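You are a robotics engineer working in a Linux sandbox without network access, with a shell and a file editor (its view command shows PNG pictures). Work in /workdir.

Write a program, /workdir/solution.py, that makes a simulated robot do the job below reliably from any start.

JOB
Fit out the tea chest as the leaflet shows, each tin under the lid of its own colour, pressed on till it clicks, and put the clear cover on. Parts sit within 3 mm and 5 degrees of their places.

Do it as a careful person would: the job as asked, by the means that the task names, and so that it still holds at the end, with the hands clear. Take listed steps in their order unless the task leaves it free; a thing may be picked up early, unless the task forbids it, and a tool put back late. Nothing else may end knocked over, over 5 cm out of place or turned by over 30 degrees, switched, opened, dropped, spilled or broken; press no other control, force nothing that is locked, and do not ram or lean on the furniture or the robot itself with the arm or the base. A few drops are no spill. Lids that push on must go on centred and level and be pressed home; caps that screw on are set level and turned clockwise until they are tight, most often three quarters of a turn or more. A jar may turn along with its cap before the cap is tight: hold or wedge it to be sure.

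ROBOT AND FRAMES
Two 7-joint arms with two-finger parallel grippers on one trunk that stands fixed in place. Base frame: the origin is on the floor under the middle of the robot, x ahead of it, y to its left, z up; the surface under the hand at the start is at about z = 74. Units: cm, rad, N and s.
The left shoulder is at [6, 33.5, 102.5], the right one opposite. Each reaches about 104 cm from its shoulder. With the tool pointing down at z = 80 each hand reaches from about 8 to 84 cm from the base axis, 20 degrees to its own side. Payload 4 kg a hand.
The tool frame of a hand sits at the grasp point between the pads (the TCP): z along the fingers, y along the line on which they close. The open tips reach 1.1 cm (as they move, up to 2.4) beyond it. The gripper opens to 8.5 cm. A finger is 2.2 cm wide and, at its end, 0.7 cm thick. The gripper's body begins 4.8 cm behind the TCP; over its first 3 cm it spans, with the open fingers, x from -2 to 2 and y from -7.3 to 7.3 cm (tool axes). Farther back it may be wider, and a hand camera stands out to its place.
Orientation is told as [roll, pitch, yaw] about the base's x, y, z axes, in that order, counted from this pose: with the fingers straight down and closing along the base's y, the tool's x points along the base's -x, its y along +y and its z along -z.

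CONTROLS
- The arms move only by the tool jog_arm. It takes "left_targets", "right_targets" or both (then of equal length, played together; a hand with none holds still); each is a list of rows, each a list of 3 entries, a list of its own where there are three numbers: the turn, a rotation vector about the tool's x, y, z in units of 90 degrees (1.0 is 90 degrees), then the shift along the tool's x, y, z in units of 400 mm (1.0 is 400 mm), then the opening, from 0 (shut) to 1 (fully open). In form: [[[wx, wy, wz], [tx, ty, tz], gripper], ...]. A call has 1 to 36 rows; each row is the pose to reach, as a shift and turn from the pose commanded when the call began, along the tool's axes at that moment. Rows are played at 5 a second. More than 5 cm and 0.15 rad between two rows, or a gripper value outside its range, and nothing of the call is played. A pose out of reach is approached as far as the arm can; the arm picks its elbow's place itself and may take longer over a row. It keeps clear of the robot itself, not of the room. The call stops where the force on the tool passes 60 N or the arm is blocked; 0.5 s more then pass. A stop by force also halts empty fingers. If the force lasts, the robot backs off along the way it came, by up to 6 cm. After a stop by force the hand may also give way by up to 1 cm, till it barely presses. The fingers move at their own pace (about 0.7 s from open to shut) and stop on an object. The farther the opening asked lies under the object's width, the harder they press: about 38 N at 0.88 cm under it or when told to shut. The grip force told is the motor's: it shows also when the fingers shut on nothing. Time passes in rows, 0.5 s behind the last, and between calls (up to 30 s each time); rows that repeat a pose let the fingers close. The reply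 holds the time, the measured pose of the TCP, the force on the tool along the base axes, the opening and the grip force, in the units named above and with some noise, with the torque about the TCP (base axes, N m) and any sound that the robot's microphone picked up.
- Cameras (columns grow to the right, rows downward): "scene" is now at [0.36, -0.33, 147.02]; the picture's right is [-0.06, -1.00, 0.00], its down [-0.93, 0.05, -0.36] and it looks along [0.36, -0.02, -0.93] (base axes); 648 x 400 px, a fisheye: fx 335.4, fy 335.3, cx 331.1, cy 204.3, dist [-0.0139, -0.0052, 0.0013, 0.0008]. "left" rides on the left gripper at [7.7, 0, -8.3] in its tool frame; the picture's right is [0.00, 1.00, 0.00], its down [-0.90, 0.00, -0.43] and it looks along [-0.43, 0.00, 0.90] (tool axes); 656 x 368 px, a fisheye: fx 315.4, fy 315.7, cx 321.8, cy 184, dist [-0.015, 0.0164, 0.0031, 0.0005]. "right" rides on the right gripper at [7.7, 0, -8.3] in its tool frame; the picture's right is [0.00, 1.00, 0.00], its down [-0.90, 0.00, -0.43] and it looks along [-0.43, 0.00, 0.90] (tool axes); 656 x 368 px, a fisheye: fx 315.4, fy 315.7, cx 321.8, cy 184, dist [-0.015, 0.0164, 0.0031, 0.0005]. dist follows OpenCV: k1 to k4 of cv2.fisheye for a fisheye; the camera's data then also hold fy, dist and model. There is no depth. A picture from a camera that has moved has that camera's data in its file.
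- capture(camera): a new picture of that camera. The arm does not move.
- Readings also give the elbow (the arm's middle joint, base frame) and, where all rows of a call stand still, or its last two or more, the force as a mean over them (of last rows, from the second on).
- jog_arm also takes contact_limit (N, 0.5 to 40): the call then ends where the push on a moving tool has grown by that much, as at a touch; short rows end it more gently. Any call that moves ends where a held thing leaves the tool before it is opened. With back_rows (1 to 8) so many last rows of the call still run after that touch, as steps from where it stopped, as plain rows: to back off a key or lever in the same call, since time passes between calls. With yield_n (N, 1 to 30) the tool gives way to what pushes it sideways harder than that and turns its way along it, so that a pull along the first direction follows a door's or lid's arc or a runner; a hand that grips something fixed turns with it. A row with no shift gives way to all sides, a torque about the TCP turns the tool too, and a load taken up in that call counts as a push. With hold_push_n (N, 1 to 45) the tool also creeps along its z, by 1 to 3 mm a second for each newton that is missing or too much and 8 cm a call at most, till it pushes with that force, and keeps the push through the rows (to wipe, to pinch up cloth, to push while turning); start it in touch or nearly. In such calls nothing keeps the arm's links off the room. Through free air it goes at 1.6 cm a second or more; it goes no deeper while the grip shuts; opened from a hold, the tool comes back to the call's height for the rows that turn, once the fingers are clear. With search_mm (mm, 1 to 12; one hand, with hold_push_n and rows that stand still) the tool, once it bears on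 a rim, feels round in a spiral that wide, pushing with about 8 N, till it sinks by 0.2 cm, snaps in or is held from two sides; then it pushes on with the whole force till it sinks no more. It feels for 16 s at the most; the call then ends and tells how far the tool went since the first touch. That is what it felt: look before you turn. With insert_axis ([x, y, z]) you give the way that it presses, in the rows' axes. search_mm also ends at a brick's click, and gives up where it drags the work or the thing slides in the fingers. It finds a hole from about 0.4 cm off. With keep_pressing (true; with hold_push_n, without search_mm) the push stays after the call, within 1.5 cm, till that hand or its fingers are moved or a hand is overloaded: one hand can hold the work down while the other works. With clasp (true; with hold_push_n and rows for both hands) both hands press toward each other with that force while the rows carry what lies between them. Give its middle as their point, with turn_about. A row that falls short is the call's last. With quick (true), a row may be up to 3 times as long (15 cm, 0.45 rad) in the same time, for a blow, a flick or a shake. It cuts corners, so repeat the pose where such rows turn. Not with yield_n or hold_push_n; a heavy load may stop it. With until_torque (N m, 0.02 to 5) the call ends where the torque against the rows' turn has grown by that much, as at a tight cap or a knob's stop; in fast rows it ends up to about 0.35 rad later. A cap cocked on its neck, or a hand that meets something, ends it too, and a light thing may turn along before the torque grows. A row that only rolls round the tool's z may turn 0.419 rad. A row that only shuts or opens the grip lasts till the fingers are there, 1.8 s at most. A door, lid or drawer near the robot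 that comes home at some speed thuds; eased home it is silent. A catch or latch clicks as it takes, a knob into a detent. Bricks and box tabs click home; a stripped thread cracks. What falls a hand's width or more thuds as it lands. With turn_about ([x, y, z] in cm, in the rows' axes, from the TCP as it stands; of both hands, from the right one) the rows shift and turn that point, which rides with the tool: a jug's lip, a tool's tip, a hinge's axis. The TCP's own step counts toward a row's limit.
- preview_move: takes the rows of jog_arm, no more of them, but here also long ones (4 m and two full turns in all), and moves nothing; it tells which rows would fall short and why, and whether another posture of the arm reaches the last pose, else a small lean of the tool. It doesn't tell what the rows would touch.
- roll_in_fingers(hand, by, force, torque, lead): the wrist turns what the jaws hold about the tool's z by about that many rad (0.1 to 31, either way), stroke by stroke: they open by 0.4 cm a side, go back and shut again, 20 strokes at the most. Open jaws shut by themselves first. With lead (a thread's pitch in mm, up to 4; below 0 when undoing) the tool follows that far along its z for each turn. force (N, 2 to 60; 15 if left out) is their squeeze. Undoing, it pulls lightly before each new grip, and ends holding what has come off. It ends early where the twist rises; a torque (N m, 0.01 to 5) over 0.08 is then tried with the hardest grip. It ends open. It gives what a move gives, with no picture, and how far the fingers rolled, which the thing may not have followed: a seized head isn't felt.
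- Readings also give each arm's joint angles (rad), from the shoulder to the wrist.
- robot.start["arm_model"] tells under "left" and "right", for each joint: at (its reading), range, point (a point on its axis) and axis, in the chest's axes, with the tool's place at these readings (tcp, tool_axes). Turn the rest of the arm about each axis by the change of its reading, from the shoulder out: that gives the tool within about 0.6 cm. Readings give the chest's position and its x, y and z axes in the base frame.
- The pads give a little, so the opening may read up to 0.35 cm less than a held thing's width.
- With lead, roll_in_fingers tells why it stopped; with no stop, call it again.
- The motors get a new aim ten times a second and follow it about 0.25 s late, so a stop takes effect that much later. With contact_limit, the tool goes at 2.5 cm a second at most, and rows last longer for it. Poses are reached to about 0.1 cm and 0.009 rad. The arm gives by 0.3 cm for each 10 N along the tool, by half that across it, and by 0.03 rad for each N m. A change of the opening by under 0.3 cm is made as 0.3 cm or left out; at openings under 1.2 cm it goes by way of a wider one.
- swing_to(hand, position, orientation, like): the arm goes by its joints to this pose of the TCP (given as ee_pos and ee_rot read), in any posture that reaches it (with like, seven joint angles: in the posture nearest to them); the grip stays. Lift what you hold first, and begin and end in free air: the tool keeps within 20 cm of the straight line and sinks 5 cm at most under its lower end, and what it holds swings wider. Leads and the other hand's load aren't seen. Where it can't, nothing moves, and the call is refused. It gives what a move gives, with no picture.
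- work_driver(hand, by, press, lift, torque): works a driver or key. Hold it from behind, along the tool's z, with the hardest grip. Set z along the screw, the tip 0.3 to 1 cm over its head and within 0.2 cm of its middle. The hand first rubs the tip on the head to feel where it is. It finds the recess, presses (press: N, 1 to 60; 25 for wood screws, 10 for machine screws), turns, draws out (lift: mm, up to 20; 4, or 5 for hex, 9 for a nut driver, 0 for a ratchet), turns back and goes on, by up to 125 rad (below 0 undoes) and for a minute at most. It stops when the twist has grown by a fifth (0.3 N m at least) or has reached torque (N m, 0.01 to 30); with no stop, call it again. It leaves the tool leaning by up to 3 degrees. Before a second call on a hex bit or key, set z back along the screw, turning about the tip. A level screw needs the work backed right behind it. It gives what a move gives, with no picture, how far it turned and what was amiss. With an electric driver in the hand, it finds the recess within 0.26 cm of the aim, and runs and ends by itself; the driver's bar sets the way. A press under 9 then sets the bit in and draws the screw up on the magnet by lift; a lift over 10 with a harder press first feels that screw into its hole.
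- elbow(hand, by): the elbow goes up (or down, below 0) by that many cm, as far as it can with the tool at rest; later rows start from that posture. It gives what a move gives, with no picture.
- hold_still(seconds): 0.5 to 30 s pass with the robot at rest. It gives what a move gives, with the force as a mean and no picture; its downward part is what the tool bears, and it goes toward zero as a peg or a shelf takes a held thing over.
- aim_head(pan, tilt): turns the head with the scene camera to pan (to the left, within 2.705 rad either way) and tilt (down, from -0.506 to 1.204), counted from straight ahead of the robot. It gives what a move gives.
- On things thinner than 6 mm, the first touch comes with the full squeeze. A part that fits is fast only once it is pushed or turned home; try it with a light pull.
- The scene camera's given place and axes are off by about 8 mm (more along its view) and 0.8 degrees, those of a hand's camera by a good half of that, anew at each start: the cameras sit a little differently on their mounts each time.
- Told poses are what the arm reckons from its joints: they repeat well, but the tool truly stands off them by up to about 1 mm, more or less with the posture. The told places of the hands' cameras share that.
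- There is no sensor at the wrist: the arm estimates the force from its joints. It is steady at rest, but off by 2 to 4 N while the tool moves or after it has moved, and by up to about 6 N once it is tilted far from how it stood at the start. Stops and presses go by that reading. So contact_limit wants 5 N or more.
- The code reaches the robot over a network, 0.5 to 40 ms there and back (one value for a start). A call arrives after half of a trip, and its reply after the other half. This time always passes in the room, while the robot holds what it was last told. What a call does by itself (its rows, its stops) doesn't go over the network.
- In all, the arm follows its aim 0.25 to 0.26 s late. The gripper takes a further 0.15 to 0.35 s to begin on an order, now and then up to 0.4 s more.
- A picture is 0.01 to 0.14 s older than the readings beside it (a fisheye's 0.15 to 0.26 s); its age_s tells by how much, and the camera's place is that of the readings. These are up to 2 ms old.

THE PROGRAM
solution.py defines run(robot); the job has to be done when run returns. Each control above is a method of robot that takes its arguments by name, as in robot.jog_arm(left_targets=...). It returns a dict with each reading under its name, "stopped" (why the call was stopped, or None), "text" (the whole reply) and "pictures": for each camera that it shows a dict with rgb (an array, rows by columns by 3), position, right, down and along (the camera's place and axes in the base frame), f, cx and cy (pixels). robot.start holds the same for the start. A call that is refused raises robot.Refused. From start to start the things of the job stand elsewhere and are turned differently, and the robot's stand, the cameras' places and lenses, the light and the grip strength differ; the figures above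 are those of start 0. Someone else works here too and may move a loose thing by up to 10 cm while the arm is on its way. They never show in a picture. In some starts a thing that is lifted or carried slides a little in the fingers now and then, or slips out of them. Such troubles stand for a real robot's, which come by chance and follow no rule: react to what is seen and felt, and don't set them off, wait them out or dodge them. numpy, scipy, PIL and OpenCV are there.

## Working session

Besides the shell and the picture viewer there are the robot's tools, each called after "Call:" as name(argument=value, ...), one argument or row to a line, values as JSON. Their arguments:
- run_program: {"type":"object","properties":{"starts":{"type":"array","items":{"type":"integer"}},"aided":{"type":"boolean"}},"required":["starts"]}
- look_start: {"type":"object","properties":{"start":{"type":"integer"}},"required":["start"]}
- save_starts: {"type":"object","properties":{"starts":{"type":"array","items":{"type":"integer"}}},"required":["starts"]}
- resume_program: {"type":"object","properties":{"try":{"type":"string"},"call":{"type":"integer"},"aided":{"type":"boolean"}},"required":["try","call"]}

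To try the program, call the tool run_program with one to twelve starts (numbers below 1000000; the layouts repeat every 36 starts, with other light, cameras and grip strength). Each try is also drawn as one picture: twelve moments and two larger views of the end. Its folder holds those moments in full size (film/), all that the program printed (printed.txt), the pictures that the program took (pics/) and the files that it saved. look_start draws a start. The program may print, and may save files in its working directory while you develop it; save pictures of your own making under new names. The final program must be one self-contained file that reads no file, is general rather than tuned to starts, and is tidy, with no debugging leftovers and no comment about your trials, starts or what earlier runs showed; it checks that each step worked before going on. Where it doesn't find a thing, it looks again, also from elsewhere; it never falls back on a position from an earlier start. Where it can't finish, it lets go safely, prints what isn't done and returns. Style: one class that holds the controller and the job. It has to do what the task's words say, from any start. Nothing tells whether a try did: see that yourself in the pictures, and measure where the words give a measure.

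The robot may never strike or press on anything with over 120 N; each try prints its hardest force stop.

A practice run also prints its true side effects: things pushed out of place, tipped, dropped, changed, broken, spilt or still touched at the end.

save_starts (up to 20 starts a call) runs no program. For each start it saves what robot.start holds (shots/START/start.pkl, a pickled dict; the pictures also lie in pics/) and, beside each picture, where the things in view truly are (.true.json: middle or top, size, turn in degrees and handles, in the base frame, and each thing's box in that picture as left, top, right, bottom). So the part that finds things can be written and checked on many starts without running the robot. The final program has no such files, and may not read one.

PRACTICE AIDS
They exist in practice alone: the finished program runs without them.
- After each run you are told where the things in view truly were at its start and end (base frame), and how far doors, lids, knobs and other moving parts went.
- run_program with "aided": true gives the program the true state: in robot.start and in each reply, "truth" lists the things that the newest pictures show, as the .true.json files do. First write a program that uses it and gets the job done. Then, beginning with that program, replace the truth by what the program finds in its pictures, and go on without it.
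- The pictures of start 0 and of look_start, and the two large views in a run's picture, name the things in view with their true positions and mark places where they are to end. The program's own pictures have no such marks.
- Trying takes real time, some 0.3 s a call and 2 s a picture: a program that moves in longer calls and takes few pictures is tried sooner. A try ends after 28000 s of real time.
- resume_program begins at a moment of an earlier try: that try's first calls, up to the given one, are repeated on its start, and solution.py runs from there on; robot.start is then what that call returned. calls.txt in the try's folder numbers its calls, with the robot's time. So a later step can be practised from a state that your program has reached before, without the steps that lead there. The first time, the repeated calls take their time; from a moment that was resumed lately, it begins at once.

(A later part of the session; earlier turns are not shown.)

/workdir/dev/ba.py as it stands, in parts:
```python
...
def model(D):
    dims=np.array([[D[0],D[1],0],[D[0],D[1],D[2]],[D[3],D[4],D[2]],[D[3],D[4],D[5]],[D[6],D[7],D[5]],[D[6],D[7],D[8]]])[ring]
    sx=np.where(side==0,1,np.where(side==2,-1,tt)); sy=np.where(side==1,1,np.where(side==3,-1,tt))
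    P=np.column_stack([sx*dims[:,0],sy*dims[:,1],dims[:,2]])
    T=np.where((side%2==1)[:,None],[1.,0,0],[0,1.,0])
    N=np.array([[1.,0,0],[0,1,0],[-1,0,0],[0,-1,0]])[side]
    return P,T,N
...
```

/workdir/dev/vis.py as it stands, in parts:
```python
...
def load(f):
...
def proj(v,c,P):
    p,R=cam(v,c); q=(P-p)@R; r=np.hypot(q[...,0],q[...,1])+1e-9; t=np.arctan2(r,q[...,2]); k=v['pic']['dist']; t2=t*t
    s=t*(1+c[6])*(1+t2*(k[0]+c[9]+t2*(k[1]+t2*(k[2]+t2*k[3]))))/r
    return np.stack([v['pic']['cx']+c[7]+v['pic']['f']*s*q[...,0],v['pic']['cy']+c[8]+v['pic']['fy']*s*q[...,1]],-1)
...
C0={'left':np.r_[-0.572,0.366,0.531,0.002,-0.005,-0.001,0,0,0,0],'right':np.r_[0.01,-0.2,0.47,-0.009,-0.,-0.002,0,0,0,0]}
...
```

View /workdir/dev/a.png

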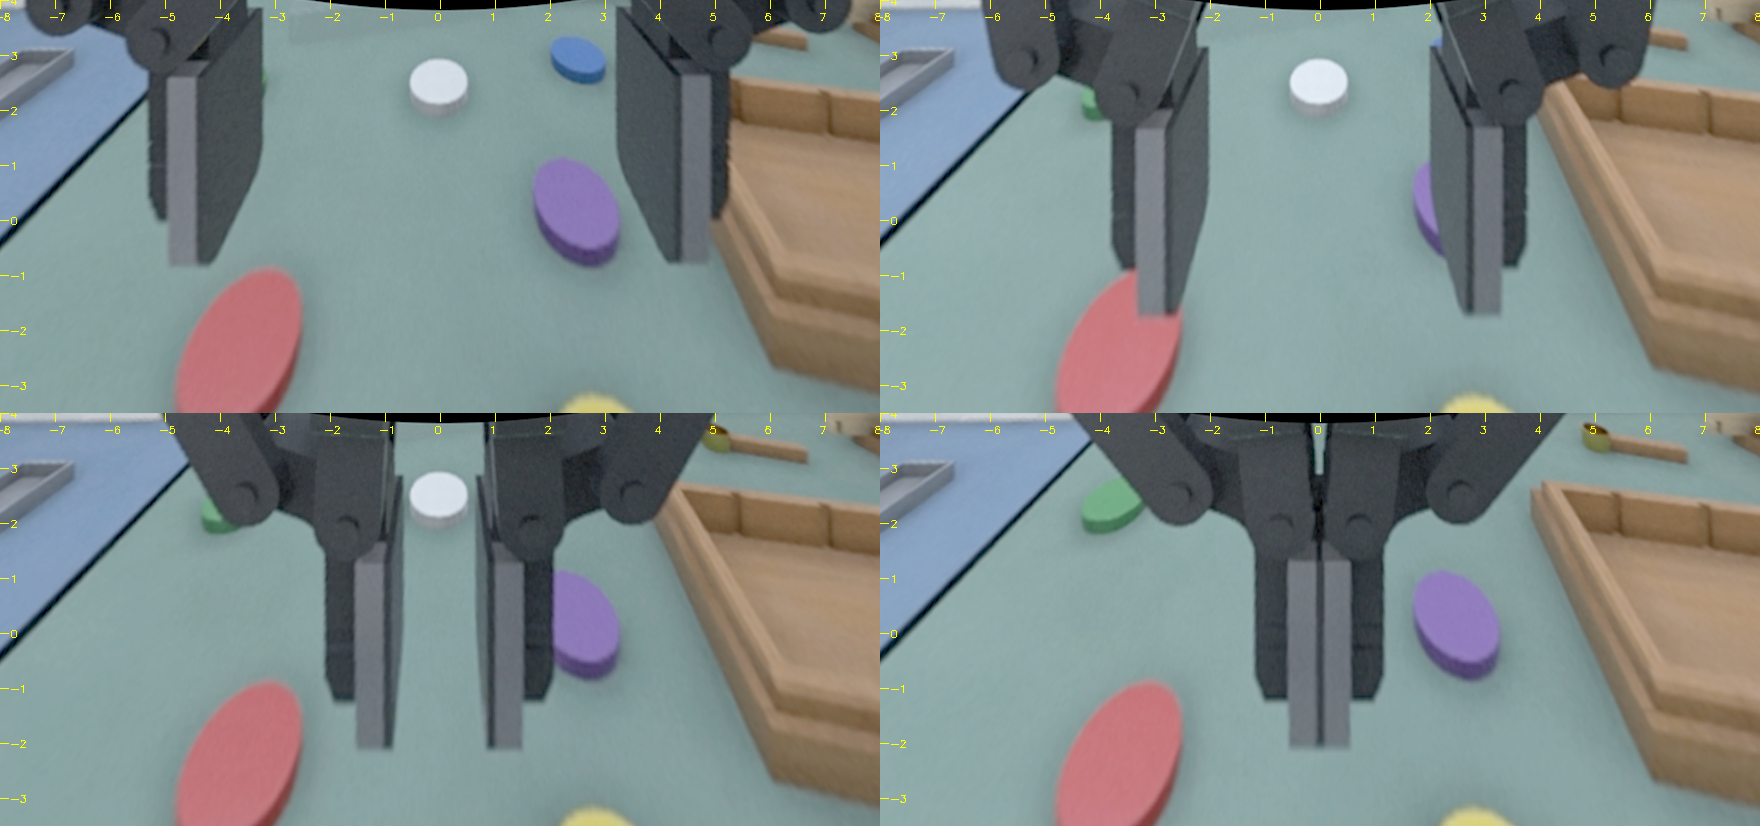

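View /workdir/dev/b.png

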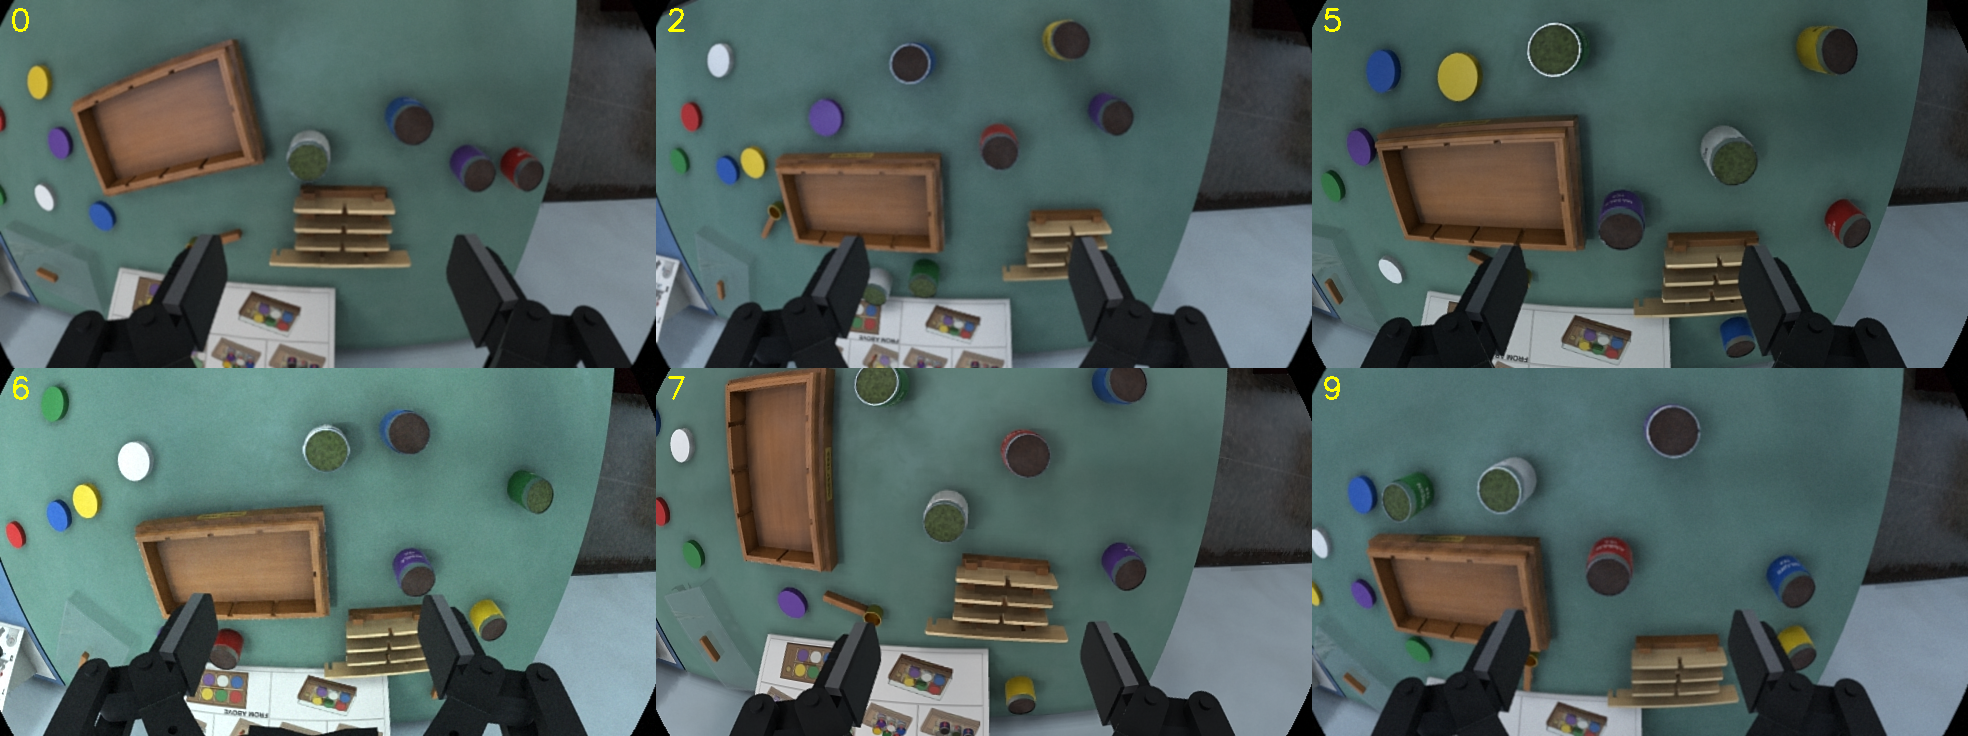

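```bash
cd /workdir
cat > dev/t4.py <<'E'
import sys,json; sys.path.insert(0,'dev')
from vis import *
import matplotlib; matplotlib.use('Agg')
E
python3 dev/t4.py 2>&1 | tail -1
cat > dev/t4.py <<'E'
import sys,json; sys.path.insert(0,'dev')
from vis import *
np.set_printoptions(precision=2,suppress=True,linewidth=170)
from collections import defaultdict
S=defaultdict(list)
def table(im):
    L=np.log(cv2.GaussianBlur(im,(0,0),1.0)+6); a=L[...,0]-L[...,1]; b=L[...,2]-L[...,1]
    c=np.array([-0.31,-0.04])
    for r in (0.16,0.1,0.07):
        m=(np.hypot(a-c[0],(b-c[1])*1.3)<r)&(im[...,1]>45); c=np.array([np.median(a[m]),np.median(b[m])])
    l=L.mean(2); return np.dstack([a-c[0],b-c[1],l-np.median(l[m])])
for i in range(12):
    d=pickle.load(open(f'shots/{i}/start.pkl','rb'))
    for c,p in d['pictures'].items():
        F=table(p['rgb'].astype(np.float32)); H,W=F.shape[:2]
        v=dict(pic=p,p=p['position'],R=np.column_stack([p['right'],p['down'],p['along']]))
        for t in json.load(open(f'shots/{i}/pics/000_{c}.true.json'))['things']:
            C=np.array(t['centre']); C[2]=74; e=v['p']-C; tilt=np.hypot(*e[:2])/e[2]; e[2]=0; e/=np.linalg.norm(e); n=t['name']; Z=np.array([0,0,1.]); y=np.radians(t['yaw']); ex=np.array([np.cos(y),np.sin(y),0]); ey=np.cross(Z,ex)
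            pts={}
            if 'tea tin' in n and tilt>0.35: pts={n:C+e*2.6+Z*2,'tea '+('g' if n[0] in 'gw' else 'b'):C+Z*5.1}
            if 'lid' in n: pts={n:C+Z*1.3}
            if n=='tea chest': pts={'floor':C+Z*.75}
            if 'cover' in n and c!='scene': pts={'handle':C+Z*5.6,'glass':C+Z*4.5+ey*4}
            if 'long' in n and c=='left': pts={'pale':C+Z*4.6+ex*3}
            for k,P in pts.items():
                u=proj(v,np.zeros(10),P).round().astype(int)
                if 40<u[0]<W-40 and 5<u[1]<(H-5 if c=='scene' else 230): S[k].append(F[u[1],u[0]])
for k in sorted(S): A=np.array(S[k]); print(k.ljust(16),len(A),np.percentile(A,50,axis=0),np.percentile(A,15,axis=0),np.percentile(A,85,axis=0))
def at(n,P,r='runs/005_start0/'):
    v=load(r+n+'.pkl'); F=table(v['pic']['rgb'].astype(np.float32)); u=proj(v,C0[v['hand']],np.array(P)).round().astype(int); return F[u[...,1],u[...,0]]
print('pale top',at('rack_4',[[70.6,26,79.2],[64.6,24,79.2]]),'side',at('rack_1',[[61.35,24,78]]),'rackbase',at('rack_4',[[69,26.8,75.8],[69,22,76.8]]))
print('scoop h',at('scoop_0',[[74.2,12.8,75.6],[73.6,12.8,74.8]]),'bowl out,in',at('scoop_0',[[73,7.25,75],[75.5,7.25,75.5]]))
print('handle',at('cover_1',[[79.7,-35.8,80]]),at('cover_3',[[79.7,-35.8,80]]),'glass',at('cover_1',[[76,-35.8,78.5]]),at('cover_3',[[76,-35.8,78.5]]))
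print('leaflet',at('scoop_0',[[80.5,2,75]]))
print('blue,white,purple lid',at('corner_b',[[65.5,-15.5,75.3],[63,-30,75.3],[52,-21,75.3]],'runs/004_start0/'))
print('walls',at('corner_a',[[44,-6,75.5],[58,-5,76.5],[48,-12,78.2]],'runs/004_start0/'))
v=load('runs/005_start0/lid_0.pkl'); F=table(v['pic']['rgb'].astype(np.float32)); print('finger',F[[270,290,340,260,250],[190,170,100,480,200]])
E
python3 dev/t4.py
```

```text
ModuleNotFoundError: No module named 'matplotlib'
blue tea tin     23 [-0.36  0.58 -0.7 ] [-0.47  0.36 -0.88] [-0.11  0.65 -0.42]
floor            36 [ 0.62 -0.31 -0.07] [ 0.59 -0.34 -0.14] [ 0.64 -0.24  0.04]
green tea tin    25 [-0.45 -0.44 -0.83] [-0.57 -0.54 -0.99] [-0.21 -0.27 -0.57]
green tin lid    23 [-0.38 -0.4  -0.11] [-0.41 -0.43 -0.15] [-0.31 -0.34 -0.06]
purple tea tin   25 [ 0.54  0.74 -0.59] [ 0.33  0.47 -0.69] [ 0.64  0.84 -0.4 ]
red tea tin      24 [ 1.28 -0.03 -0.79] [ 0.76 -0.06 -0.95] [ 1.5   0.01 -0.4 ]
red tin lid      25 [ 1.27  0.1  -0.11] [ 1.2   0.09 -0.15] [ 1.35  0.12 -0.04]
tea b            84 [ 0.43  0.01 -0.69] [ 0.39 -0.   -0.79] [ 0.45  0.02 -0.63]
tea g            47 [ 0.13 -0.31 -0.4 ] [ 0.12 -0.32 -0.47] [ 0.14 -0.28 -0.32]
white tea tin    25 [0.23 0.05 0.17] [ 0.2   0.03 -0.01] [0.25 0.06 0.33]
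yellow tea tin   19 [ 0.38 -1.15 -0.37] [ 0.31 -1.33 -0.51] [ 0.42 -0.64 -0.28]
yellow tin lid   27 [ 0.4  -0.93  0.33] [ 0.39 -1.07  0.24] [ 0.41 -0.82  0.37]
pale top [[ 0.39 -0.21  0.53]
 [ 0.39 -0.21  0.51]] side [[ 0.42 -0.23  0.02]] rackbase [[ 0.48 -0.04 -0.27]
 [ 0.43  0.02 -0.01]]
scoop h [[ 0.6  -0.29 -0.3 ]
 [ 0.63 -0.45 -0.77]] bowl out,in [[ 0.19 -0.78 -0.85]
 [ 0.84 -1.65 -1.18]]
handle [[ 0.63 -0.31 -0.13]] [[ 0.57 -0.19 -0.12]] glass [[0.07 0.04 0.1 ]] [[0.17 0.08 0.28]]
leaflet [[0.27 0.06 0.65]]
blue,white,purple lid [[-0.3   0.67 -0.12]
 [ 0.25  0.08  0.8 ]
 [ 0.56  0.74  0.04]]
walls [[ 0.55 -0.35 -0.59]
 [ 0.84 -0.72 -1.65]
 [ 0.6  -0.28 -0.1 ]]
finger [[ 0.1   0.1  -1.25]
 [ 0.16  0.09 -0.4 ]
 [ 0.16  0.08 -1.9 ]
 [ 0.01 -0.    0.04]
 [ 0.11  0.06 -1.23]]
```

```bash
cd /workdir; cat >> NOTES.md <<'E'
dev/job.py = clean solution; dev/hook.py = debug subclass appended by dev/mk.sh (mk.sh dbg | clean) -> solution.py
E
cat > dev/job.py <<'E'
"""Fit out the tea chest as its leaflet shows: dividers, tins, lids, scoop, cover.

Lengths are in cm, angles in rad. A pose is a 4x4 matrix. A part's frame has its origin in the
middle of its underside, z up. The chest's x points to the scoop's bay and its y to the back row.
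"""
from types import SimpleNamespace

import cv2
import numpy as np
from scipy.ndimage import gaussian_filter1d
from scipy.spatial.transform import Rotation

PI = np.pi
UP = np.array([0.0, 0.0, 1.0])
inv = np.linalg.inv
norm = np.linalg.norm

# The robot.
SIDE = {"left": 1, "right": -1}
TOOL_DOWN = np.diag([-1.0, 1.0, -1.0, 1.0])
WRIST_LENGTH = 30.95
REACH_MIN, REACH_MAX = 25.5, 72.3
CAMERA_PLACE, CAMERA_TILT = (7.7, 0.0, -8.25), 0.445
TABLE = 74.0
CLEAR = TABLE + 8.0

# The kit, as the leaflet shows it.
FLOOR, LEDGE, RIM = 0.75, 2.72, 4.2
BASE_HALF, LIP_HALF, INSIDE_HALF = (13.65, 8.05), (12.75, 7.13), (11.84, 6.24)
SLOTS = (-5.6, 0.9, 7.4)
LONG_PLACE, SCOOP_PLACE = -1.85, 10.15
CELLS = {"red": (-8.85, 3.25), "green": (-2.35, 3.25), "yellow": (4.15, 3.25),
         "blue": (-8.85, -3.25), "white": (-2.35, -3.25), "purple": (4.15, -3.25)}
HALF_LENGTH = {"short": 6.55, "long": 10.3}
RACK_ROWS, RACK_FLOOR = (-4.5, -1.5, 1.5, 4.5), 1.8
LID_SEAT = 4.1

# Solids of a thing: middle x, y, half length, half width, corner radius, bottom, top.
SOLIDS = {
    "short": [(0, 0, 6.55, 0.25, 0, 0, 3.4)],
    "long": [(0, 0, 10.3, 0.25, 0, 0, 3.4)],
    "tin": [(0, 0, 0, 0, 2.6, 0, 4.1), (0, 0, 0, 0, 2.45, 4.1, 5.2)],
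    "lid": [(0, 0, 0, 0, 2.75, 0, 1.3)],
    "scoop": [(-1.4, 0, 3.6, 0.6, 0, 0, 1.6), (3.55, 0, 0, 0, 1.45, 0, 2.2)],
    "cover": [(0, 0, 3.0, 0.7, 0, 4.5, 6.0), (0, 0, 13.45, 7.85, 0, 0, 4.5)],
    "rack": [(0, 0, 5.8, 6.2, 0, 0, 1.8), (-4.9, 0, 0.8, 5.7, 0, 1.8, 2.8),
             (4.9, 0, 0.8, 5.7, 0, 1.8, 2.8)],
    "leaflet": [(0, 10 + d / 2, 16.7, 10 - d / 2, 0, 0, d + 1) for d in range(0, 20, 2)],
    "chest": [(0, 0, *BASE_HALF, 0, 0, FLOOR)] + [
        wall for (a, b), top in ((BASE_HALF, LEDGE), (LIP_HALF, RIM)) for s in (-1, 1) for wall in (
            (s * (a + INSIDE_HALF[0]) / 2, 0, (a - INSIDE_HALF[0]) / 2, b, 0, 0, top),
            (0, s * (b + INSIDE_HALF[1]) / 2, a, (b - INSIDE_HALF[1]) / 2, 0, 0, top))],
}
# Width between the pads when held, and the opening on the way in.
WIDTH = {"short": 0.5, "long": 0.5, "tin": 4.9, "lid": 5.5, "scoop": 1.2, "cover": 1.4}
OPENING = {"short": 1.9, "long": 1.9, "tin": 6.9, "lid": 7.1, "scoop": 3.4, "cover": 3.8}

# Colours in log units from the table's: red less green, blue less green, darkest, brightest.
COLOURS = [
    ("table", 0, 0, -0.7, 0.3), ("table", 0.09, 0.05, -0.1, 0.3),
    ("red", 1.3, 0.05, -1.0, 0), ("green", -0.42, -0.42, -1.0, 0),
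    ("yellow", 0.4, -1.05, -0.5, 0.45), ("blue", -0.35, 0.62, -0.9, 0),
    ("purple", 0.56, 0.75, -0.8, 0.1), ("white", 0.25, 0.06, 0, 0.9),
    ("wood", 0.62, -0.32, -1.2, 0.1), ("wood", 0.78, -0.6, -1.7, -0.6),
    ("pale", 0.4, -0.22, -0.15, 0.7), ("tea", 0.43, 0.01, -0.85, -0.5),
    ("tea", 0.13, -0.31, -0.55, -0.25), ("brass", 0.2, -0.75, -1.1, -0.5),
    ("brass", 0.7, -1.35, -1.4, -0.3), ("dark", 0.13, 0.09, -2.5, -0.9),
]
# Kinds of edge, told by what falls from its inner to its outer side.
REDNESS, BRIGHTNESS, DARKNESS, ANY = range(4)


class TeaChestJob:
    """Sees, plans and moves; holds all that is known of the things on the table."""

    def __init__(self, robot):
        self.robot = robot
        self.state = dict(robot.start)
        self.aim = {hand: self.tool(hand) for hand in SIDE}
        self.opening = {hand: 8.5 for hand in SIDE}
        self.held = {hand: None for hand in SIDE}
        mount = np.eye(4)
        mount[:3, :3] = Rotation.from_euler("zy", [PI / 2, -CAMERA_TILT]).as_matrix()
        mount[:3, 3] = CAMERA_PLACE
        self.mount = {hand: mount for hand in SIDE}
        self.chest, self.rack, self.leaflet = (self.thing(k) for k in ("chest", "rack", "leaflet"))
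        self.dividers = [self.thing("short", home=(x, 0, FLOOR, PI / 2)) for x in SLOTS]
        self.dividers.append(self.thing("long", home=(LONG_PLACE, 0, FLOOR)))
        self.tins = {c: self.thing("tin", c, (*at, FLOOR)) for c, at in CELLS.items()}
        self.lids = {c: self.thing("lid", c, (*at, FLOOR + LID_SEAT)) for c, at in CELLS.items()}
        self.scoop = self.thing("scoop", home=(SCOOP_PLACE, 0, FLOOR, PI / 2))
        self.cover = self.thing("cover", home=(0, 0, LEDGE))
        self.parts = [*self.dividers, *self.tins.values(), *self.lids.values(),
                      self.scoop, self.cover]

    def thing(self, kind, colour=None, home=()):
        name = {"short": "short divider", "long": "long divider"}.get(kind, kind)
        return SimpleNamespace(kind=kind, colour=colour, name=f"{colour} {name}" if colour else name,
                               home=self.frame(*home), pose=None, grip=None, done=False)

    # ---------------------------------------------------------------- geometry

    @staticmethod
    def frame(x=0.0, y=0.0, z=0.0, yaw=0.0, pitch=0.0, roll=0.0):
        pose = np.eye(4)
        pose[:3, :3] = Rotation.from_euler("xyz", [roll, pitch, yaw]).as_matrix()
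        pose[:3, 3] = x, y, z
        return pose

    @staticmethod
    def figures(pose):
        """The x, y, z, yaw, pitch and roll that frame() makes this pose of."""
        return np.r_[pose[:3, 3], Rotation.from_matrix(pose[:3, :3]).as_euler("xyz")[::-1]]

    @staticmethod
    def apply(pose, points):
        return np.asarray(points, float) @ pose[:3, :3].T + pose[:3, 3]

    def raised(self, pose, by):
        return self.frame(z=by) @ pose

    @staticmethod
    def tip(width):
        """How far the fingertips reach beyond the TCP at this opening."""
        return np.sqrt(5.71 ** 2 - (width / 2 - 0.55) ** 2) - 3.26

    def hand_solids(self, width):
        """The fingers and their links, in the tool's frame."""
        tip, half = self.tip(width), width / 2
        return [solid for s in (-1, 1) for solid in (
            (0, s * (half + 0.35), 1.25, 0.45, 0, tip - 4, tip + 0.1),
            (0, s * (half + 1.0), 0.9, 0.45, 0, tip - 4, tip - 0.9),
            (0, s * (half + 2.2), 2.1, 2.3, 0, -8, tip - 3.3))]

    def hand_points(self, width):
        """Outer points of the hand and its camera, in the tool's frame."""
        tip, half = self.tip(width), width / 2
        rows = [(1.1, half, tip), (1.1, half + 0.7, tip), (0.8, half + 1.3, tip - 1.2),
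                (1.5, half + 2.2, tip - 3), (2, half + 3.3, tip - 4.2), (2, 7.3, -4.8),
                (4.5, 4.5, -9), (4.5, 4.5, -20)]
        points = [(i * x, j * y, z) for x, y, z in rows for i in (-1, 0, 1) for j in (-1, 1)]
        points += [(x, y, z) for x in (6, 10.5) for y in (-5, 0, 5) for z in (-6, -12)]
        return np.array(points)

    def scenery(self, *without):
        """Pose and solids of all things whose place is known."""
        things = [self.chest, self.rack, self.leaflet, *self.parts]
        return [(t.pose, SOLIDS[t.kind]) for t in things
                if t.pose is not None and not any(t is w for w in without)]

    def clearance(self, points, scenery):
        """Each point's distance from the nearest solid."""
        least = np.full(points.shape[:-1], 99.0)
        for pose, solids in scenery:
            p = self.apply(inv(pose), points)
            for x, y, a, b, radius, low, high in solids:
                d = np.abs(p[..., :2] - (x, y)) - (a, b)
                side = norm(np.maximum(d, 0), axis=-1) + np.minimum(d.max(-1), 0) - radius
                over = np.maximum(p[..., 2] - high, low - p[..., 2])
                outside = np.hypot(np.maximum(side, 0), np.maximum(over, 0))
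                least = np.minimum(least, outside + np.minimum(np.maximum(side, over), 0))
        return least

    def hidden(self, eye, points, scenery):
        """Which points have a solid between them and the eye."""
        covered = np.zeros(len(points), bool)
        for pose, solids in scenery:
            back = inv(pose)
            origin = self.apply(back, eye)
            ray = self.apply(back, points) - origin
            ray[np.abs(ray) < 1e-9] = 1e-9
            for x, y, a, b, radius, low, high in solids:
                near = (np.array([x - a - radius, y - b - radius, low]) - origin) / ray
                far = (np.array([x + a + radius, y + b + radius, high]) - origin) / ray
                enter = np.maximum(np.minimum(near, far).max(1), 0)
                leave = np.minimum(np.maximum(near, far).min(1), 1)
                if radius:
                    offset, flat = origin[:2] - (x, y), (ray[:, :2] ** 2).sum(1)
                    middle = -(ray[:, :2] @ offset) / flat
                    half = np.sqrt(np.maximum(middle ** 2 - (offset @ offset - radius ** 2) / flat, 0))
                    enter, leave = np.maximum(enter, middle - half), np.minimum(leave, middle + half)
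                covered |= (leave - enter) * norm(ray, axis=1) > 0.03
        return covered

    # ---------------------------------------------------------------- pictures

    def look(self, camera):
        """A new picture with what is needed to measure in it."""
        return self.view_of(camera, self.robot.capture(camera=camera)["pictures"][camera])

    def view_of(self, camera, picture):
        view = SimpleNamespace(camera=camera, lens=picture, rgb=picture["rgb"].astype(np.float32),
                               shares=None, fingers=[])
        if camera == "scene":
            view.pose = np.eye(4)
            view.pose[:3] = np.column_stack([picture[k] for k in ("right", "down", "along", "position")])
        else:
            view.tool = self.tool(camera)
            view.pose = view.tool @ self.mount[camera]
            view.fingers = [(view.tool, self.hand_solids(self.state[camera + "_width"]))]
        return view

    @staticmethod
    def project(view, points, pose=None):
        pose = view.pose if pose is None else pose
        q = (points - pose[:3, 3]) @ pose[:3, :3]
        radius = np.hypot(q[..., 0], q[..., 1]) + 1e-9
        angle = np.arctan2(radius, q[..., 2])
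        lens = view.lens
        scale = angle * np.polyval([*lens["dist"][::-1], 1], angle ** 2) / radius
        return np.stack([lens["cx"] + lens["f"] * scale * q[..., 0],
                         lens["cy"] + lens["fy"] * scale * q[..., 1]], -1)

    @staticmethod
    def inside(view, pixels, margin):
        height, width = view.rgb.shape[:2]
        offset = np.abs(pixels - (width / 2, height / 2))
        return ((offset < (width / 2 - margin, height / 2 - margin)).all(-1)
                & (norm(offset, axis=-1) < 0.5 * width))

    @staticmethod
    def sample(image, pixels):
        flat = pixels.reshape(len(pixels), -1, 2).astype(np.float32)
        values = cv2.remap(image, flat[..., 0], flat[..., 1], cv2.INTER_CUBIC,
                           borderMode=cv2.BORDER_REPLICATE)
        return values.reshape(pixels.shape[:-1] + image.shape[2:])

    def colour_shares(self, view):
        """For each colour a picture of how well the pixels match it, balanced on the table."""
        if view.shares is None:
            log = np.log(cv2.GaussianBlur(view.rgb, (0, 0), 0.7) + 6)
            red, blue, light = log[..., 0] - log[..., 1], log[..., 2] - log[..., 1], log.mean(2)
            table = (-0.31, -0.04, np.log(95))
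            for radius in (0.16, 0.1, 0.07):
                on = (np.hypot(red - table[0], 1.3 * (blue - table[1])) < radius) & (light > 3.8)
                if on.sum() > 1000:
                    table = [np.median(channel[on]) for channel in (red, blue, light)]
            red, blue, light = red - table[0], blue - table[1], light - table[2]
            likeness = {}
            for name, r, b, darkest, brightest in COLOURS:
                spread = 0.06 + 0.15 * np.hypot(r, b)
                miss = ((red - r) ** 2 + (blue - b) ** 2) / spread ** 2
                miss += ((light - np.clip(light, darkest, brightest)) / 0.15) ** 2
                likeness[name] = np.maximum(likeness.get(name, 0), np.exp(-miss / 2))
            total = sum(likeness.values()) + 1e-3
            view.shares = {name: (v / total).astype(np.float32) for name, v in likeness.items()}
        return view.shares

    # ---------------------------------------------------------------- finding things by colour

    def marks(self, thing):
        """Groups of points on and round a thing, each with the colours to be seen there.

        The x axis of a round thing is taken to point at the camera.
        """
        def grid(xs, ys, zs):
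            return np.array([(x, y, z) for x in xs for y in ys for z in zs], float)

        def ring(radius, z, span=PI, x=0.0, n=12):
            a = (np.arange(n) + 0.5) / n * 2 * span - span
            return np.column_stack([x + radius * np.cos(a), radius * np.sin(a), np.full(n, z)])

        def border(a, b, z, n=5):
            steps = np.linspace(-0.85, 0.85, n)
            return np.r_[grid(a * steps, (-b, b), [z]), grid((-a, a), b * steps, [z])]

        if thing.kind == "tin":
            return [(np.r_[ring(1.9, 5.1), ring(0.8, 5.1, n=3)], ["tea"]),
                    (np.vstack([ring(2.6, z, 1.0, n=5) for z in (0.6, 2.0, 3.4)]), [thing.colour]),
                    (ring(3.5, 0, 1.6, n=8), ["table", "wood", "pale"])]
        if thing.kind == "lid":
            return [(np.r_[ring(2.3, 1.3), ring(1.0, 1.3, n=4)], [thing.colour]),
                    (ring(3.8, 0.6), ["table", "wood", "pale", "tea"])]
        if thing.kind == "scoop":
            return [(grid(np.linspace(-4.4, 1.2, 6), (-0.25, 0.25), [1.1]), ["wood"]),
                    (ring(0.8, 1.6, x=3.55, n=8), ["brass", "yellow"]),
                    (np.r_[grid((-4, -2, 0), (-1.9, 1.9), [0.8]), grid((-6.2, 6.4), [0], [0.9])],
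                     ["table"])]
        if thing.kind == "cover":
            return [(grid(np.linspace(-2.5, 2.5, 6), (-0.3, 0.3), [5.4]), ["wood"]),
                    (border(4.3, 2.0, 5.2, 3), ["table", "white"]),
                    (grid((-4.3, 4.3), (-0.4, 0.4), [5.2]), ["table", "white"])]
        if thing.kind == "chest":
            return [(np.r_[border(12.3, 6.7, RIM, 7), border(13.0, 7.4, 1.0, 7)], ["wood"]),
                    (np.r_[border(15.2, 9.6, 0), border(14.4, 8.8, RIM)], ["table"])]
        if thing.kind == "leaflet":
            across = np.linspace(-15.8, 15.8, 9)
            return [(np.r_[grid(across, [0.6], [0.6]), grid((-15.8, 15.8), [3], [3])], ["white"]),
                    (grid(np.linspace(-15, 15, 7), [9], [9]), ["white"]),
                    (np.r_[grid(across, [-0.8], [0]), grid((-17.6, 17.6), (0, 1.5), [0])], ["table"])]
        racked = [(HALF_LENGTH[d.kind], y) for d, y in zip(self.dividers, RACK_ROWS) if not d.done]
        return [(np.vstack([grid(np.array([-0.93, -0.6, -0.25, 0.25, 0.6, 0.93]) * half, [y], [5.1])
                            for half, y in racked]), ["pale"]),
                (grid((-9.5, -8, 8, 9.5), [RACK_ROWS[-1]], (3.9, 4.9)), ["pale"]),
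                (border(5.0, 5.4, 1.2, 3), ["wood", "pale"]),
                (np.r_[grid((-8.2, 8.2), RACK_ROWS[:2], [3.5]), grid((-4, 0, 4), [-8.3], [1.5]),
                       grid((-11.6, 11.6), [RACK_ROWS[-1]], [4.2])], ["table"])]

    def match(self, view, marks, places, height):
        """How well the colours fit with the thing at each of these x, y and yaw: 0 to 1."""
        shares = self.colour_shares(view)
        turn = np.exp(1j * places[:, 2:])
        score = np.ones(len(places))
        for points, names in marks:
            flat = places[:, :1] + 1j * places[:, 1:2] + turn * (points[:, 0] + 1j * points[:, 1])
            world = np.stack([flat.real, flat.imag, np.broadcast_to(points[:, 2] + height, flat.shape)], -1)
            pixels = self.project(view, world)
            seen = self.inside(view, pixels, 2)
            seen &= ~self.hidden(view.pose[:3, 3], world.reshape(-1, 3), view.fingers).reshape(seen.shape)
            values = np.clip(self.sample(sum(shares[n] for n in names), pixels), 0, 1)
            score *= (values * seen).sum(1) / np.maximum(seen.sum(1), 0.6 * len(points))
        return score ** (1 / len(marks))

    def search(self, view, thing, near=None, within=13.0, height=TABLE):
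        """The pose at which the thing's colours fit the picture best, and how well."""
        marks, eye = self.marks(thing), view.pose[:3, 3]
        is_round = thing.kind in ("tin", "lid")
        step = 1.5 if thing.kind in ("chest", "leaflet") else 0.8
        (x0, x1), (y0, y1) = (15, 100), (-65, 65)
        if near is not None:
            (x0, x1), (y0, y1) = near[:2, None] + [-within, within]
        spots = np.stack(np.meshgrid(np.arange(x0, x1, step), np.arange(y0, y1, step)), -1).reshape(-1, 2)
        yaws = np.arange(1 if is_round else 36) * PI / 18
        if thing.kind == "leaflet":
            yaws = np.linspace(-0.3, 0.3, 7) - PI / 2

        def rate(places, groups):
            if is_round:
                places[:, 2] = np.arctan2(eye[1] - places[:, 1], eye[0] - places[:, 0])
            return np.concatenate([self.match(view, groups, places[i:i + 20000], height)
                                   for i in range(0, len(places), 20000)])

        points, names = marks[0]
        seeds = np.column_stack([spots, np.zeros(len(spots))])
        if thing.kind not in ("chest", "leaflet"):
            middle = np.array([(x, y, points[0, 2]) for x in (-1, 0, 1) for y in (-1, 0, 1)])
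            spots = spots[np.argsort(-rate(seeds, [(middle, names)]))[:2500]]
        places = np.array([(*spot, yaw) for spot in spots for yaw in yaws])
        places = places[np.argsort(-rate(places, [(points[::3], names)]))[:6000]]
        best = places[np.argsort(-rate(places, marks))[:6]]
        steps = np.array([(x, y, t) for x in (-1, 0, 1) for y in (-1, 0, 1) for t in (-1, 0, 1)])
        for size in (0.6, 0.4, 0.3, 0.15):
            places = (best[:, None] + steps * size * (step, step, 0.15)).reshape(-1, 3)
            scores = rate(places, marks).reshape(len(best), -1)
            best = places.reshape(len(best), -1, 3)[np.arange(len(best)), scores.argmax(1)]
        x, y, yaw = best[scores.max(1).argmax()]
        return self.frame(x, y, height, yaw), scores.max()

    # ---------------------------------------------------------------- measuring things by edges

    @staticmethod
    def box_edges(eye, x, a, b, z, back, front, inward=False):
        """Points on the four level edges of a box at height z: place, tangent, outward, kind.

        An edge is of the kind `front` where the face under it shows, and else of the kind `back`.
        """
        rows = []
        for out, along, reach, half in (((1, 0, 0), (0, 1, 0), a, b), ((-1, 0, 0), (0, 1, 0), a, b),
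                                        ((0, 1, 0), (1, 0, 0), b, a), ((0, -1, 0), (1, 0, 0), b, a)):
            out, along = np.array(out, float), np.array(along, float)
            end = max(half - 0.35, 0.3 * half)
            for s in np.linspace(-end, end, max(4, int(half * 4))):
                point = np.array([x, 0, z]) + out * reach + along * s
                normal = -out if inward else out
                facing = (eye - point) @ normal / norm(eye - point)
                kind = front if facing > 0.12 else back if facing < 0.02 else None
                if kind is not None:
                    rows.append([*point, *along, *normal, kind])
        return rows

    @staticmethod
    def round_edges(eye, x, radius, z, back, front):
        """The same for a circle."""
        rows = []
        for angle in np.arange(48) * PI / 24:
            out = np.array([np.cos(angle), np.sin(angle), 0])
            point = np.array([x, 0, z]) + out * radius
            facing = (eye - point) @ out / norm(eye - point)
            kind = back if back == front or facing < 0.02 else front if facing > 0.12 else None
            if kind is not None:
                rows.append([*point, -out[1], out[0], 0, *out, kind])
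        return rows

    def outline(self, kind, eye):
        """The edges of a thing that can be measured from this eye, in the thing's frame."""
        box, circle = self.box_edges, self.round_edges
        if kind == "chest":
            rows = (box(eye, 0, *BASE_HALF, 0, None, REDNESS)
                    + box(eye, 0, *BASE_HALF, LEDGE, REDNESS, BRIGHTNESS)
                    + box(eye, 0, *LIP_HALF, RIM, REDNESS, BRIGHTNESS)
                    + box(eye, 0, *INSIDE_HALF, RIM, None, BRIGHTNESS, True))
            rows = [r for r in rows if r[9] != REDNESS or r[2] == 0 or not self.hidden(
                np.array(r[:3]) + 0.08 * np.array(r[6:9]), [2 * np.array(r[:3]) - eye],
                [(np.eye(4), [(0, 0, *BASE_HALF, 0, 0, LEDGE)])])[0]]
        elif kind in HALF_LENGTH:
            rows = box(eye, 0, HALF_LENGTH[kind], 0.25, 3.4, BRIGHTNESS, BRIGHTNESS)
            rows = [r for r in rows if kind == "long" or abs(r[0]) > 0.7]
        elif kind == "tin":
            rows = circle(eye, 0, 2.29, 5.17, DARKNESS, DARKNESS)
        elif kind == "lid":
            rows = circle(eye, 0, 2.75, 1.3, ANY, BRIGHTNESS) + circle(eye, 0, 2.75, 0, None, ANY)
        elif kind == "scoop":
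            rows = box(eye, -1.4, 3.6, 0.58, 1.55, ANY, None) + box(eye, -1.4, 3.6, 0.58, 0.05, None, ANY)
            rows = [r for r in rows if r[0] < 1.8] + circle(eye, 3.55, 1.26, 2.2, DARKNESS, DARKNESS)
        else:
            rows = box(eye, 0, 2.97, 0.67, 5.95, REDNESS, None) + box(eye, 0, 2.97, 0.67, 4.55, None, REDNESS)
        return np.array(rows, float).reshape(-1, 10)

    def trace(self, view, edges, pose, camera, reach):
        """Where the picture shows each edge, up to `reach` pixels to the side of its model."""
        at = self.project(view, self.apply(pose, edges[:, :3]), camera)
        along = self.project(view, self.apply(pose, edges[:, :3] + 0.1 * edges[:, 3:6]), camera) - at
        outward = self.project(view, self.apply(pose, edges[:, :3] + 0.1 * edges[:, 6:9]), camera) - at
        along /= norm(along, axis=1, keepdims=True)
        across = along[:, ::-1] * (-1, 1)
        across *= np.sign((across * outward).sum(1, keepdims=True))
        steps = np.arange(-reach - 2, reach + 2.1, 0.5)
        strip = (at[:, None, None] + steps[:, None, None] * across[:, None, None]
                 + np.arange(-1.5, 2)[:, None] * along[:, None, None])
        profile = self.sample(view.rgb, strip).mean(2)
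        profile /= profile.mean((1, 2), keepdims=True) + 10
        slope = gaussian_filter1d(profile, 1.4, axis=1, order=1)
        signals = np.array([slope[..., 1] - slope[..., 0], -slope.mean(2), slope.mean(2),
                            norm(slope, axis=2) / 1.5])
        rows = np.arange(len(edges))
        signal = signals[edges[:, 9].astype(int), rows]
        peak = (signal * (1 - 0.4 * (steps / reach) ** 2))[:, 4:-4].argmax(1) + 4
        around = peak[:, None] + (-1, 0, 1)
        peak = np.take_along_axis(around, np.take_along_axis(signal, around, 1).argmax(1)[:, None], 1)[:, 0]
        before, top, after = (signal[rows, peak + k] for k in (-1, 0, 1))
        offset = steps[peak] + 0.25 * (before - after) / np.minimum(before - 2 * top + after, -1e-9)
        found = (top > 0.01) & (top >= before) & (top >= after)
        return at + across * np.where(found, offset, 0)[:, None], across, found

    def fit(self, views, thing, pose, slack, reaches, pivot=None, mount_slack=0.0):
        """Move the thing's model onto its edges in the views.

        `slack` is how far the pose may be off along and about the x, y, z of `pivot`, a frame on
        the thing (shifts, then yaw, pitch, roll). With `mount_slack` the camera's seat is fitted too.
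        Gives the pose, the least share of the edges that a view confirms, and the camera's shift.
        """
        pivot = np.eye(4) if pivot is None else pivot
        slack = np.r_[slack, mount_slack * np.array([1, 1, 1, 0.02, 0.02, 0.02])]
        free = np.flatnonzero(slack)
        x = np.zeros(len(free))
        others = [s for s in self.scenery(thing) if s[1] is not SOLIDS["cover"]]
        own = SOLIDS[thing.kind][:1] if thing.kind == "cover" else SOLIDS[thing.kind]

        def unpack(values):
            change = np.zeros(12)
            change[free] = values * slack[free]
            return pose @ pivot @ self.frame(*change[:6]) @ inv(pivot), self.frame(*change[6:])

        def misses(values):
            moved, shift = unpack(values)
            return [((self.project(view, self.apply(moved, points), view.pose @ shift) - at) * across).sum(1)
                    for view, points, at, across, _ in traces]

        sights = []
        for view in views:
            eye = view.pose[:3, 3]
            edges = self.outline(thing.kind, self.apply(inv(pose), eye))
            points = self.apply(pose, edges[:, :3] + 0.05 * edges[:, 6:9] + 0.04 * UP)
            beside = self.apply(pose, edges[:, :3] + 0.25 * edges[:, 6:9] + 0.04 * UP)
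            seen = self.inside(view, self.project(view, points), 6)
            seen &= ~self.hidden(eye, points, others + view.fingers + [(pose, own)])
            seen &= ~self.hidden(eye, beside, others + view.fingers)
            if seen.sum() < 8:
                return pose, 0.0, np.eye(4)
            sights.append((view, edges[seen]))
        for reach in reaches:
            moved, shift = unpack(x)
            traces = []
            for view, edges in sights:
                at, across, found = self.trace(view, edges, moved, view.pose @ shift, reach)
                traces.append((view, edges[found, :3], at[found], across[found], len(edges)))
            for _ in range(4):
                miss = np.concatenate(misses(x))
                slopes = np.column_stack([(np.concatenate(misses(x + 1e-3 * e)) - miss) / 1e-3
                                          for e in np.eye(len(x))])
                weight = 1 / (1 + (4 * miss / reach) ** 2)
                x -= np.linalg.solve(slopes.T @ (slopes * weight[:, None]) + np.eye(len(x)),
                                     slopes.T @ (weight * miss) + x)
        share = min((np.abs(miss) < 1.2).sum() / t[4] for miss, t in zip(misses(x), traces))
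        moved, shift = unpack(x)
        return moved, share, shift

    def fit_flat(self, view, thing, pose, reaches=(9, 6, 4, 2.5, 2)):
        """Fit a thing that stands level at a known height."""
        slack = (1, 1, 0, 0 if thing.kind in ("tin", "lid") else 0.1, 0, 0)
        pose = self.fit([view], thing, pose, slack, reaches[:-2])[0]
        return self.fit([view], thing, pose, slack, reaches[-2:])[:2]

    # ---------------------------------------------------------------- moving

    def tool(self, hand):
        roll, pitch, yaw = self.state[hand + "_ee_rot"]
        return self.frame(*self.state[hand + "_ee_pos"], yaw, pitch, roll) @ TOOL_DOWN

    @staticmethod
    def to_wrist(hand, pose):
        """From the shoulder to the wrist, with the tool at this pose."""
        return pose[:3, 3] - WRIST_LENGTH * pose[:3, 2] - (6.0, 33.3 * SIDE[hand], 102.5)

    def twist(self, hand, pose):
        """The tool's yaw from the arm's plane; the last joint ends near 0 and near a full turn."""
        arm = self.to_wrist(hand, pose)
        return (self.figures(pose @ TOOL_DOWN)[3] - np.arctan2(arm[1], arm[0])) % (2 * PI)

    def strain(self, hand, pose):
        """0 for a pose that is easy to reach, and about 1 for each cm that it is out of reach."""
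        arm = self.to_wrist(hand, pose)
        length = norm(arm)
        fold = np.arccos(np.clip((length ** 2 + 31.4 ** 2 - 42.1 ** 2) / (2 * length * 31.4), -1, 1))
        rise = np.arcsin(arm[2] / length) - fold
        forearm = np.r_[np.cos(rise) * arm[:2] / norm(arm[:2]), np.sin(rise)]
        bend = np.arccos(forearm @ pose[:3, 2])
        return (max(0, length - REACH_MAX) + max(0, REACH_MIN - length)
                + 10 * (max(0, bend - 1.95) + max(0, 0.4 - bend))
                + 10 * max(0, abs(self.twist(hand, pose) - PI) - (PI - 0.4)))

    def jog(self, hand, poses, **options):
        """Play these poses; gives whether the hand got to the last one unhindered."""
        poses = list(poses)
        while poses:
            back, rows = inv(self.aim[hand]), []
            while poses and len(rows) < 36:
                step = back @ poses[0]
                turn = Rotation.from_matrix(step[:3, :3]).as_rotvec()
                if rows and norm(turn) > 2.9:
                    break
                rows.append([(turn / (PI / 2)).tolist(), (step[:3, 3] / 40).tolist(),
                             float(np.clip(self.opening[hand] / 8.5, 0, 1))])
                self.aim[hand] = poses.pop(0)
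            self.state = self.robot.jog_arm(**{hand + "_targets": rows}, **options)
            miss = inv(self.aim[hand]) @ self.tool(hand)
            if self.state["stopped"] or norm(miss[:3, 3]) > 0.5 or np.trace(miss[:3, :3]) < 2.999:
                self.aim[hand] = self.tool(hand)
                return False
        return True

    def line(self, start, end, step, whole_turns=0):
        """Poses on the straight way between two, at most `step` apart."""
        a, b = self.figures(start @ TOOL_DOWN), self.figures(end @ TOOL_DOWN)
        b[3] += 2 * PI * (np.round((a[3] - b[3]) / (2 * PI)) + whole_turns)
        count = int(np.ceil(max(norm(b[:3] - a[:3]) / step, np.abs(b[3:] - a[3:]).sum() / 0.14, 1)))
        return [self.frame(*(a + (b - a) * k / count)) @ TOOL_DOWN for k in range(1, count + 1)]

    def move(self, hand, pose, step=2.0, rest=0, **options):
        return self.jog(hand, self.line(self.aim[hand], pose, step) + [pose] * rest, **options)

    def lowest(self, hand, pose):
        """Height of the lowest point of the hand or of what it holds, at this pose."""
        points = self.apply(pose, self.hand_points(0))
        part = self.held[hand]
        if part:
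            corners = [(x + i * (a + r), y + j * (b + r), z) for x, y, a, b, r, *ends in SOLIDS[part.kind]
                       for i in (-1, 1) for j in (-1, 1) for z in ends]
            points = np.r_[points, self.apply(pose @ part.grip, corners)]
        return points[:, 2].min()

    def within_reach(self, hand, pose):
        """The pose, shifted level to or from the shoulder as far as the arm's reach asks."""
        arm = self.to_wrist(hand, pose)
        flat = norm(arm[:2])
        least, most = (np.sqrt(max(r ** 2 - arm[2] ** 2, 1)) for r in (REACH_MIN, REACH_MAX + 0.8))
        return self.frame(*(arm[:2] / flat * (np.clip(flat, least, most) - flat))) @ pose

    def travel(self, hand, goal, rest=3):
        """Go to a pose over the top of all things, turning the way that the wrist allows."""
        start = self.aim[hand]
        up, over = (self.within_reach(hand, self.raised(p, max(0, CLEAR - self.lowest(hand, p))))
                    for p in (start, goal))
        yaws = [self.figures(p @ TOOL_DOWN)[3] for p in (up, over)]
        arms = [self.to_wrist(hand, p) for p in (up, over)]
        wanted = (self.twist(hand, over) - PI + SIDE[hand] * self.state[hand + "_joint angles"][6]
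                  + np.arctan2(arms[1][1], arms[1][0]) - np.arctan2(arms[0][1], arms[0][0]))
        shortest = (yaws[1] - yaws[0] + PI) % (2 * PI) - PI
        across = self.line(up, over, 3.5, np.round((wanted - shortest) / (2 * PI)))
        across = [self.within_reach(hand, self.raised(p, max(0, CLEAR - self.lowest(hand, p)))) for p in across]
        poses = []
        for pose in [up, *across, goal]:
            last = poses[-1] if poses else start
            if np.abs(pose - last).max() > 1e-3:
                poses += self.line(last, pose, 2.0 if pose is up or pose is goal else 4.5)
        return self.jog(hand, poses + [goal] * rest)

    def set_opening(self, hand, width):
        self.opening[hand] = width
        self.jog(hand, [self.aim[hand]] * 2)

    def park(self, hand):
        """Take a hand to its own side, out of the other's way and the head's view."""
        goal = self.frame(32, 47 * SIDE[hand], 98, PI) @ TOOL_DOWN
        if norm(self.aim[hand][:3, 3] - goal[:3, 3]) > 1:
            self.travel(hand, goal)

    def take_over(self, hand):
        self.park("left" if hand == "right" else "right")

    def viewpoint(self, hand, target, yaw, distance):
        """A pose in reach from which the hand's camera looks at the target."""
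        mount = self.mount[hand]
        poses = []
        for pitch in (0, 0.2, -0.2, 0.4):
            for roll in (0, 0.15, -0.15, 0.3, -0.3):
                pose = self.frame(yaw=yaw, pitch=pitch, roll=roll) @ TOOL_DOWN
                pose[:3, 3] = target - pose[:3, :3] @ (mount[:3, 3] + distance * mount[:3, 2])
                poses.append((self.strain(hand, pose) + abs(pitch) + 1.5 * abs(roll), pose))
        return self.within_reach(hand, min(poses, key=lambda p: p[0])[1])

    # ---------------------------------------------------------------- taking stock

    def overview(self, things):
        """Find things with the head's camera, looking again in other ways for those it misses."""
        for hand in SIDE:
            self.park(hand)
        for pan, tilt in ((0, 1.0), (0.3, 0.9), (-0.3, 0.9), (0, 1.2)):
            self.robot.aim_head(pan=pan, tilt=tilt)
            self.state = self.robot.hold_still(seconds=0.5)
            view = self.look("scene")
            missing = []
            for thing in things:
                pose, score = self.search(view, thing)
                if score > 0.55:
                    self.note(thing, pose)
                else:
                    missing.append(thing)
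            things = missing
            if not things:
                break
        return things

    def note(self, thing, pose):
        """Record a thing's pose, with those of the parts that it carries."""
        if thing is self.chest and thing.pose is not None:
            if pose[:3, 0] @ thing.pose[:3, 0] < 0:
                pose = pose @ self.frame(yaw=PI)
            for part in self.parts:
                if part.done:
                    part.pose = pose @ inv(thing.pose) @ part.pose
        if thing is self.rack:
            for divider, y in zip(self.dividers, RACK_ROWS):
                if not divider.done:
                    divider.pose = pose @ self.frame(0, y, RACK_FLOOR)
        thing.pose = pose

    def calibrate(self, hand):
        """Measure the chest, and how the camera sits on the hand, from four sides."""
        self.take_over(hand)
        for _ in range(3):
            middle = self.apply(self.chest.pose, 3 * UP)
            bearing = np.arctan2(middle[1] - 33.3 * SIDE[hand], middle[0] - 6)
            twists = [0.8, 2.35, 3.9, 5.45]
            views = []
            for twist in twists[::1 if self.twist(hand, self.aim[hand]) < PI else -1]:
                self.travel(hand, self.viewpoint(hand, middle, bearing + twist, 23))
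                views.append(self.look(hand))
            pose, score = self.search(views[-1], self.chest, middle)
            pose = self.fit_flat(views[-1], self.chest, pose, (12, 9, 6, 4, 3))[0]
            for reaches in ((16, 12, 8, 5), (4, 2.5, 2)):
                pose, share, shift = self.fit(views, self.chest, pose, (1, 1, 0, 0.1, 0, 0), reaches,
                                              mount_slack=0.5)
                for view in views:
                    view.pose = view.pose @ shift
            if share > 0.6:
                self.mount[hand] = inv(views[0].tool) @ views[0].pose
                self.chest.pose = max((pose, pose @ self.frame(yaw=PI)),
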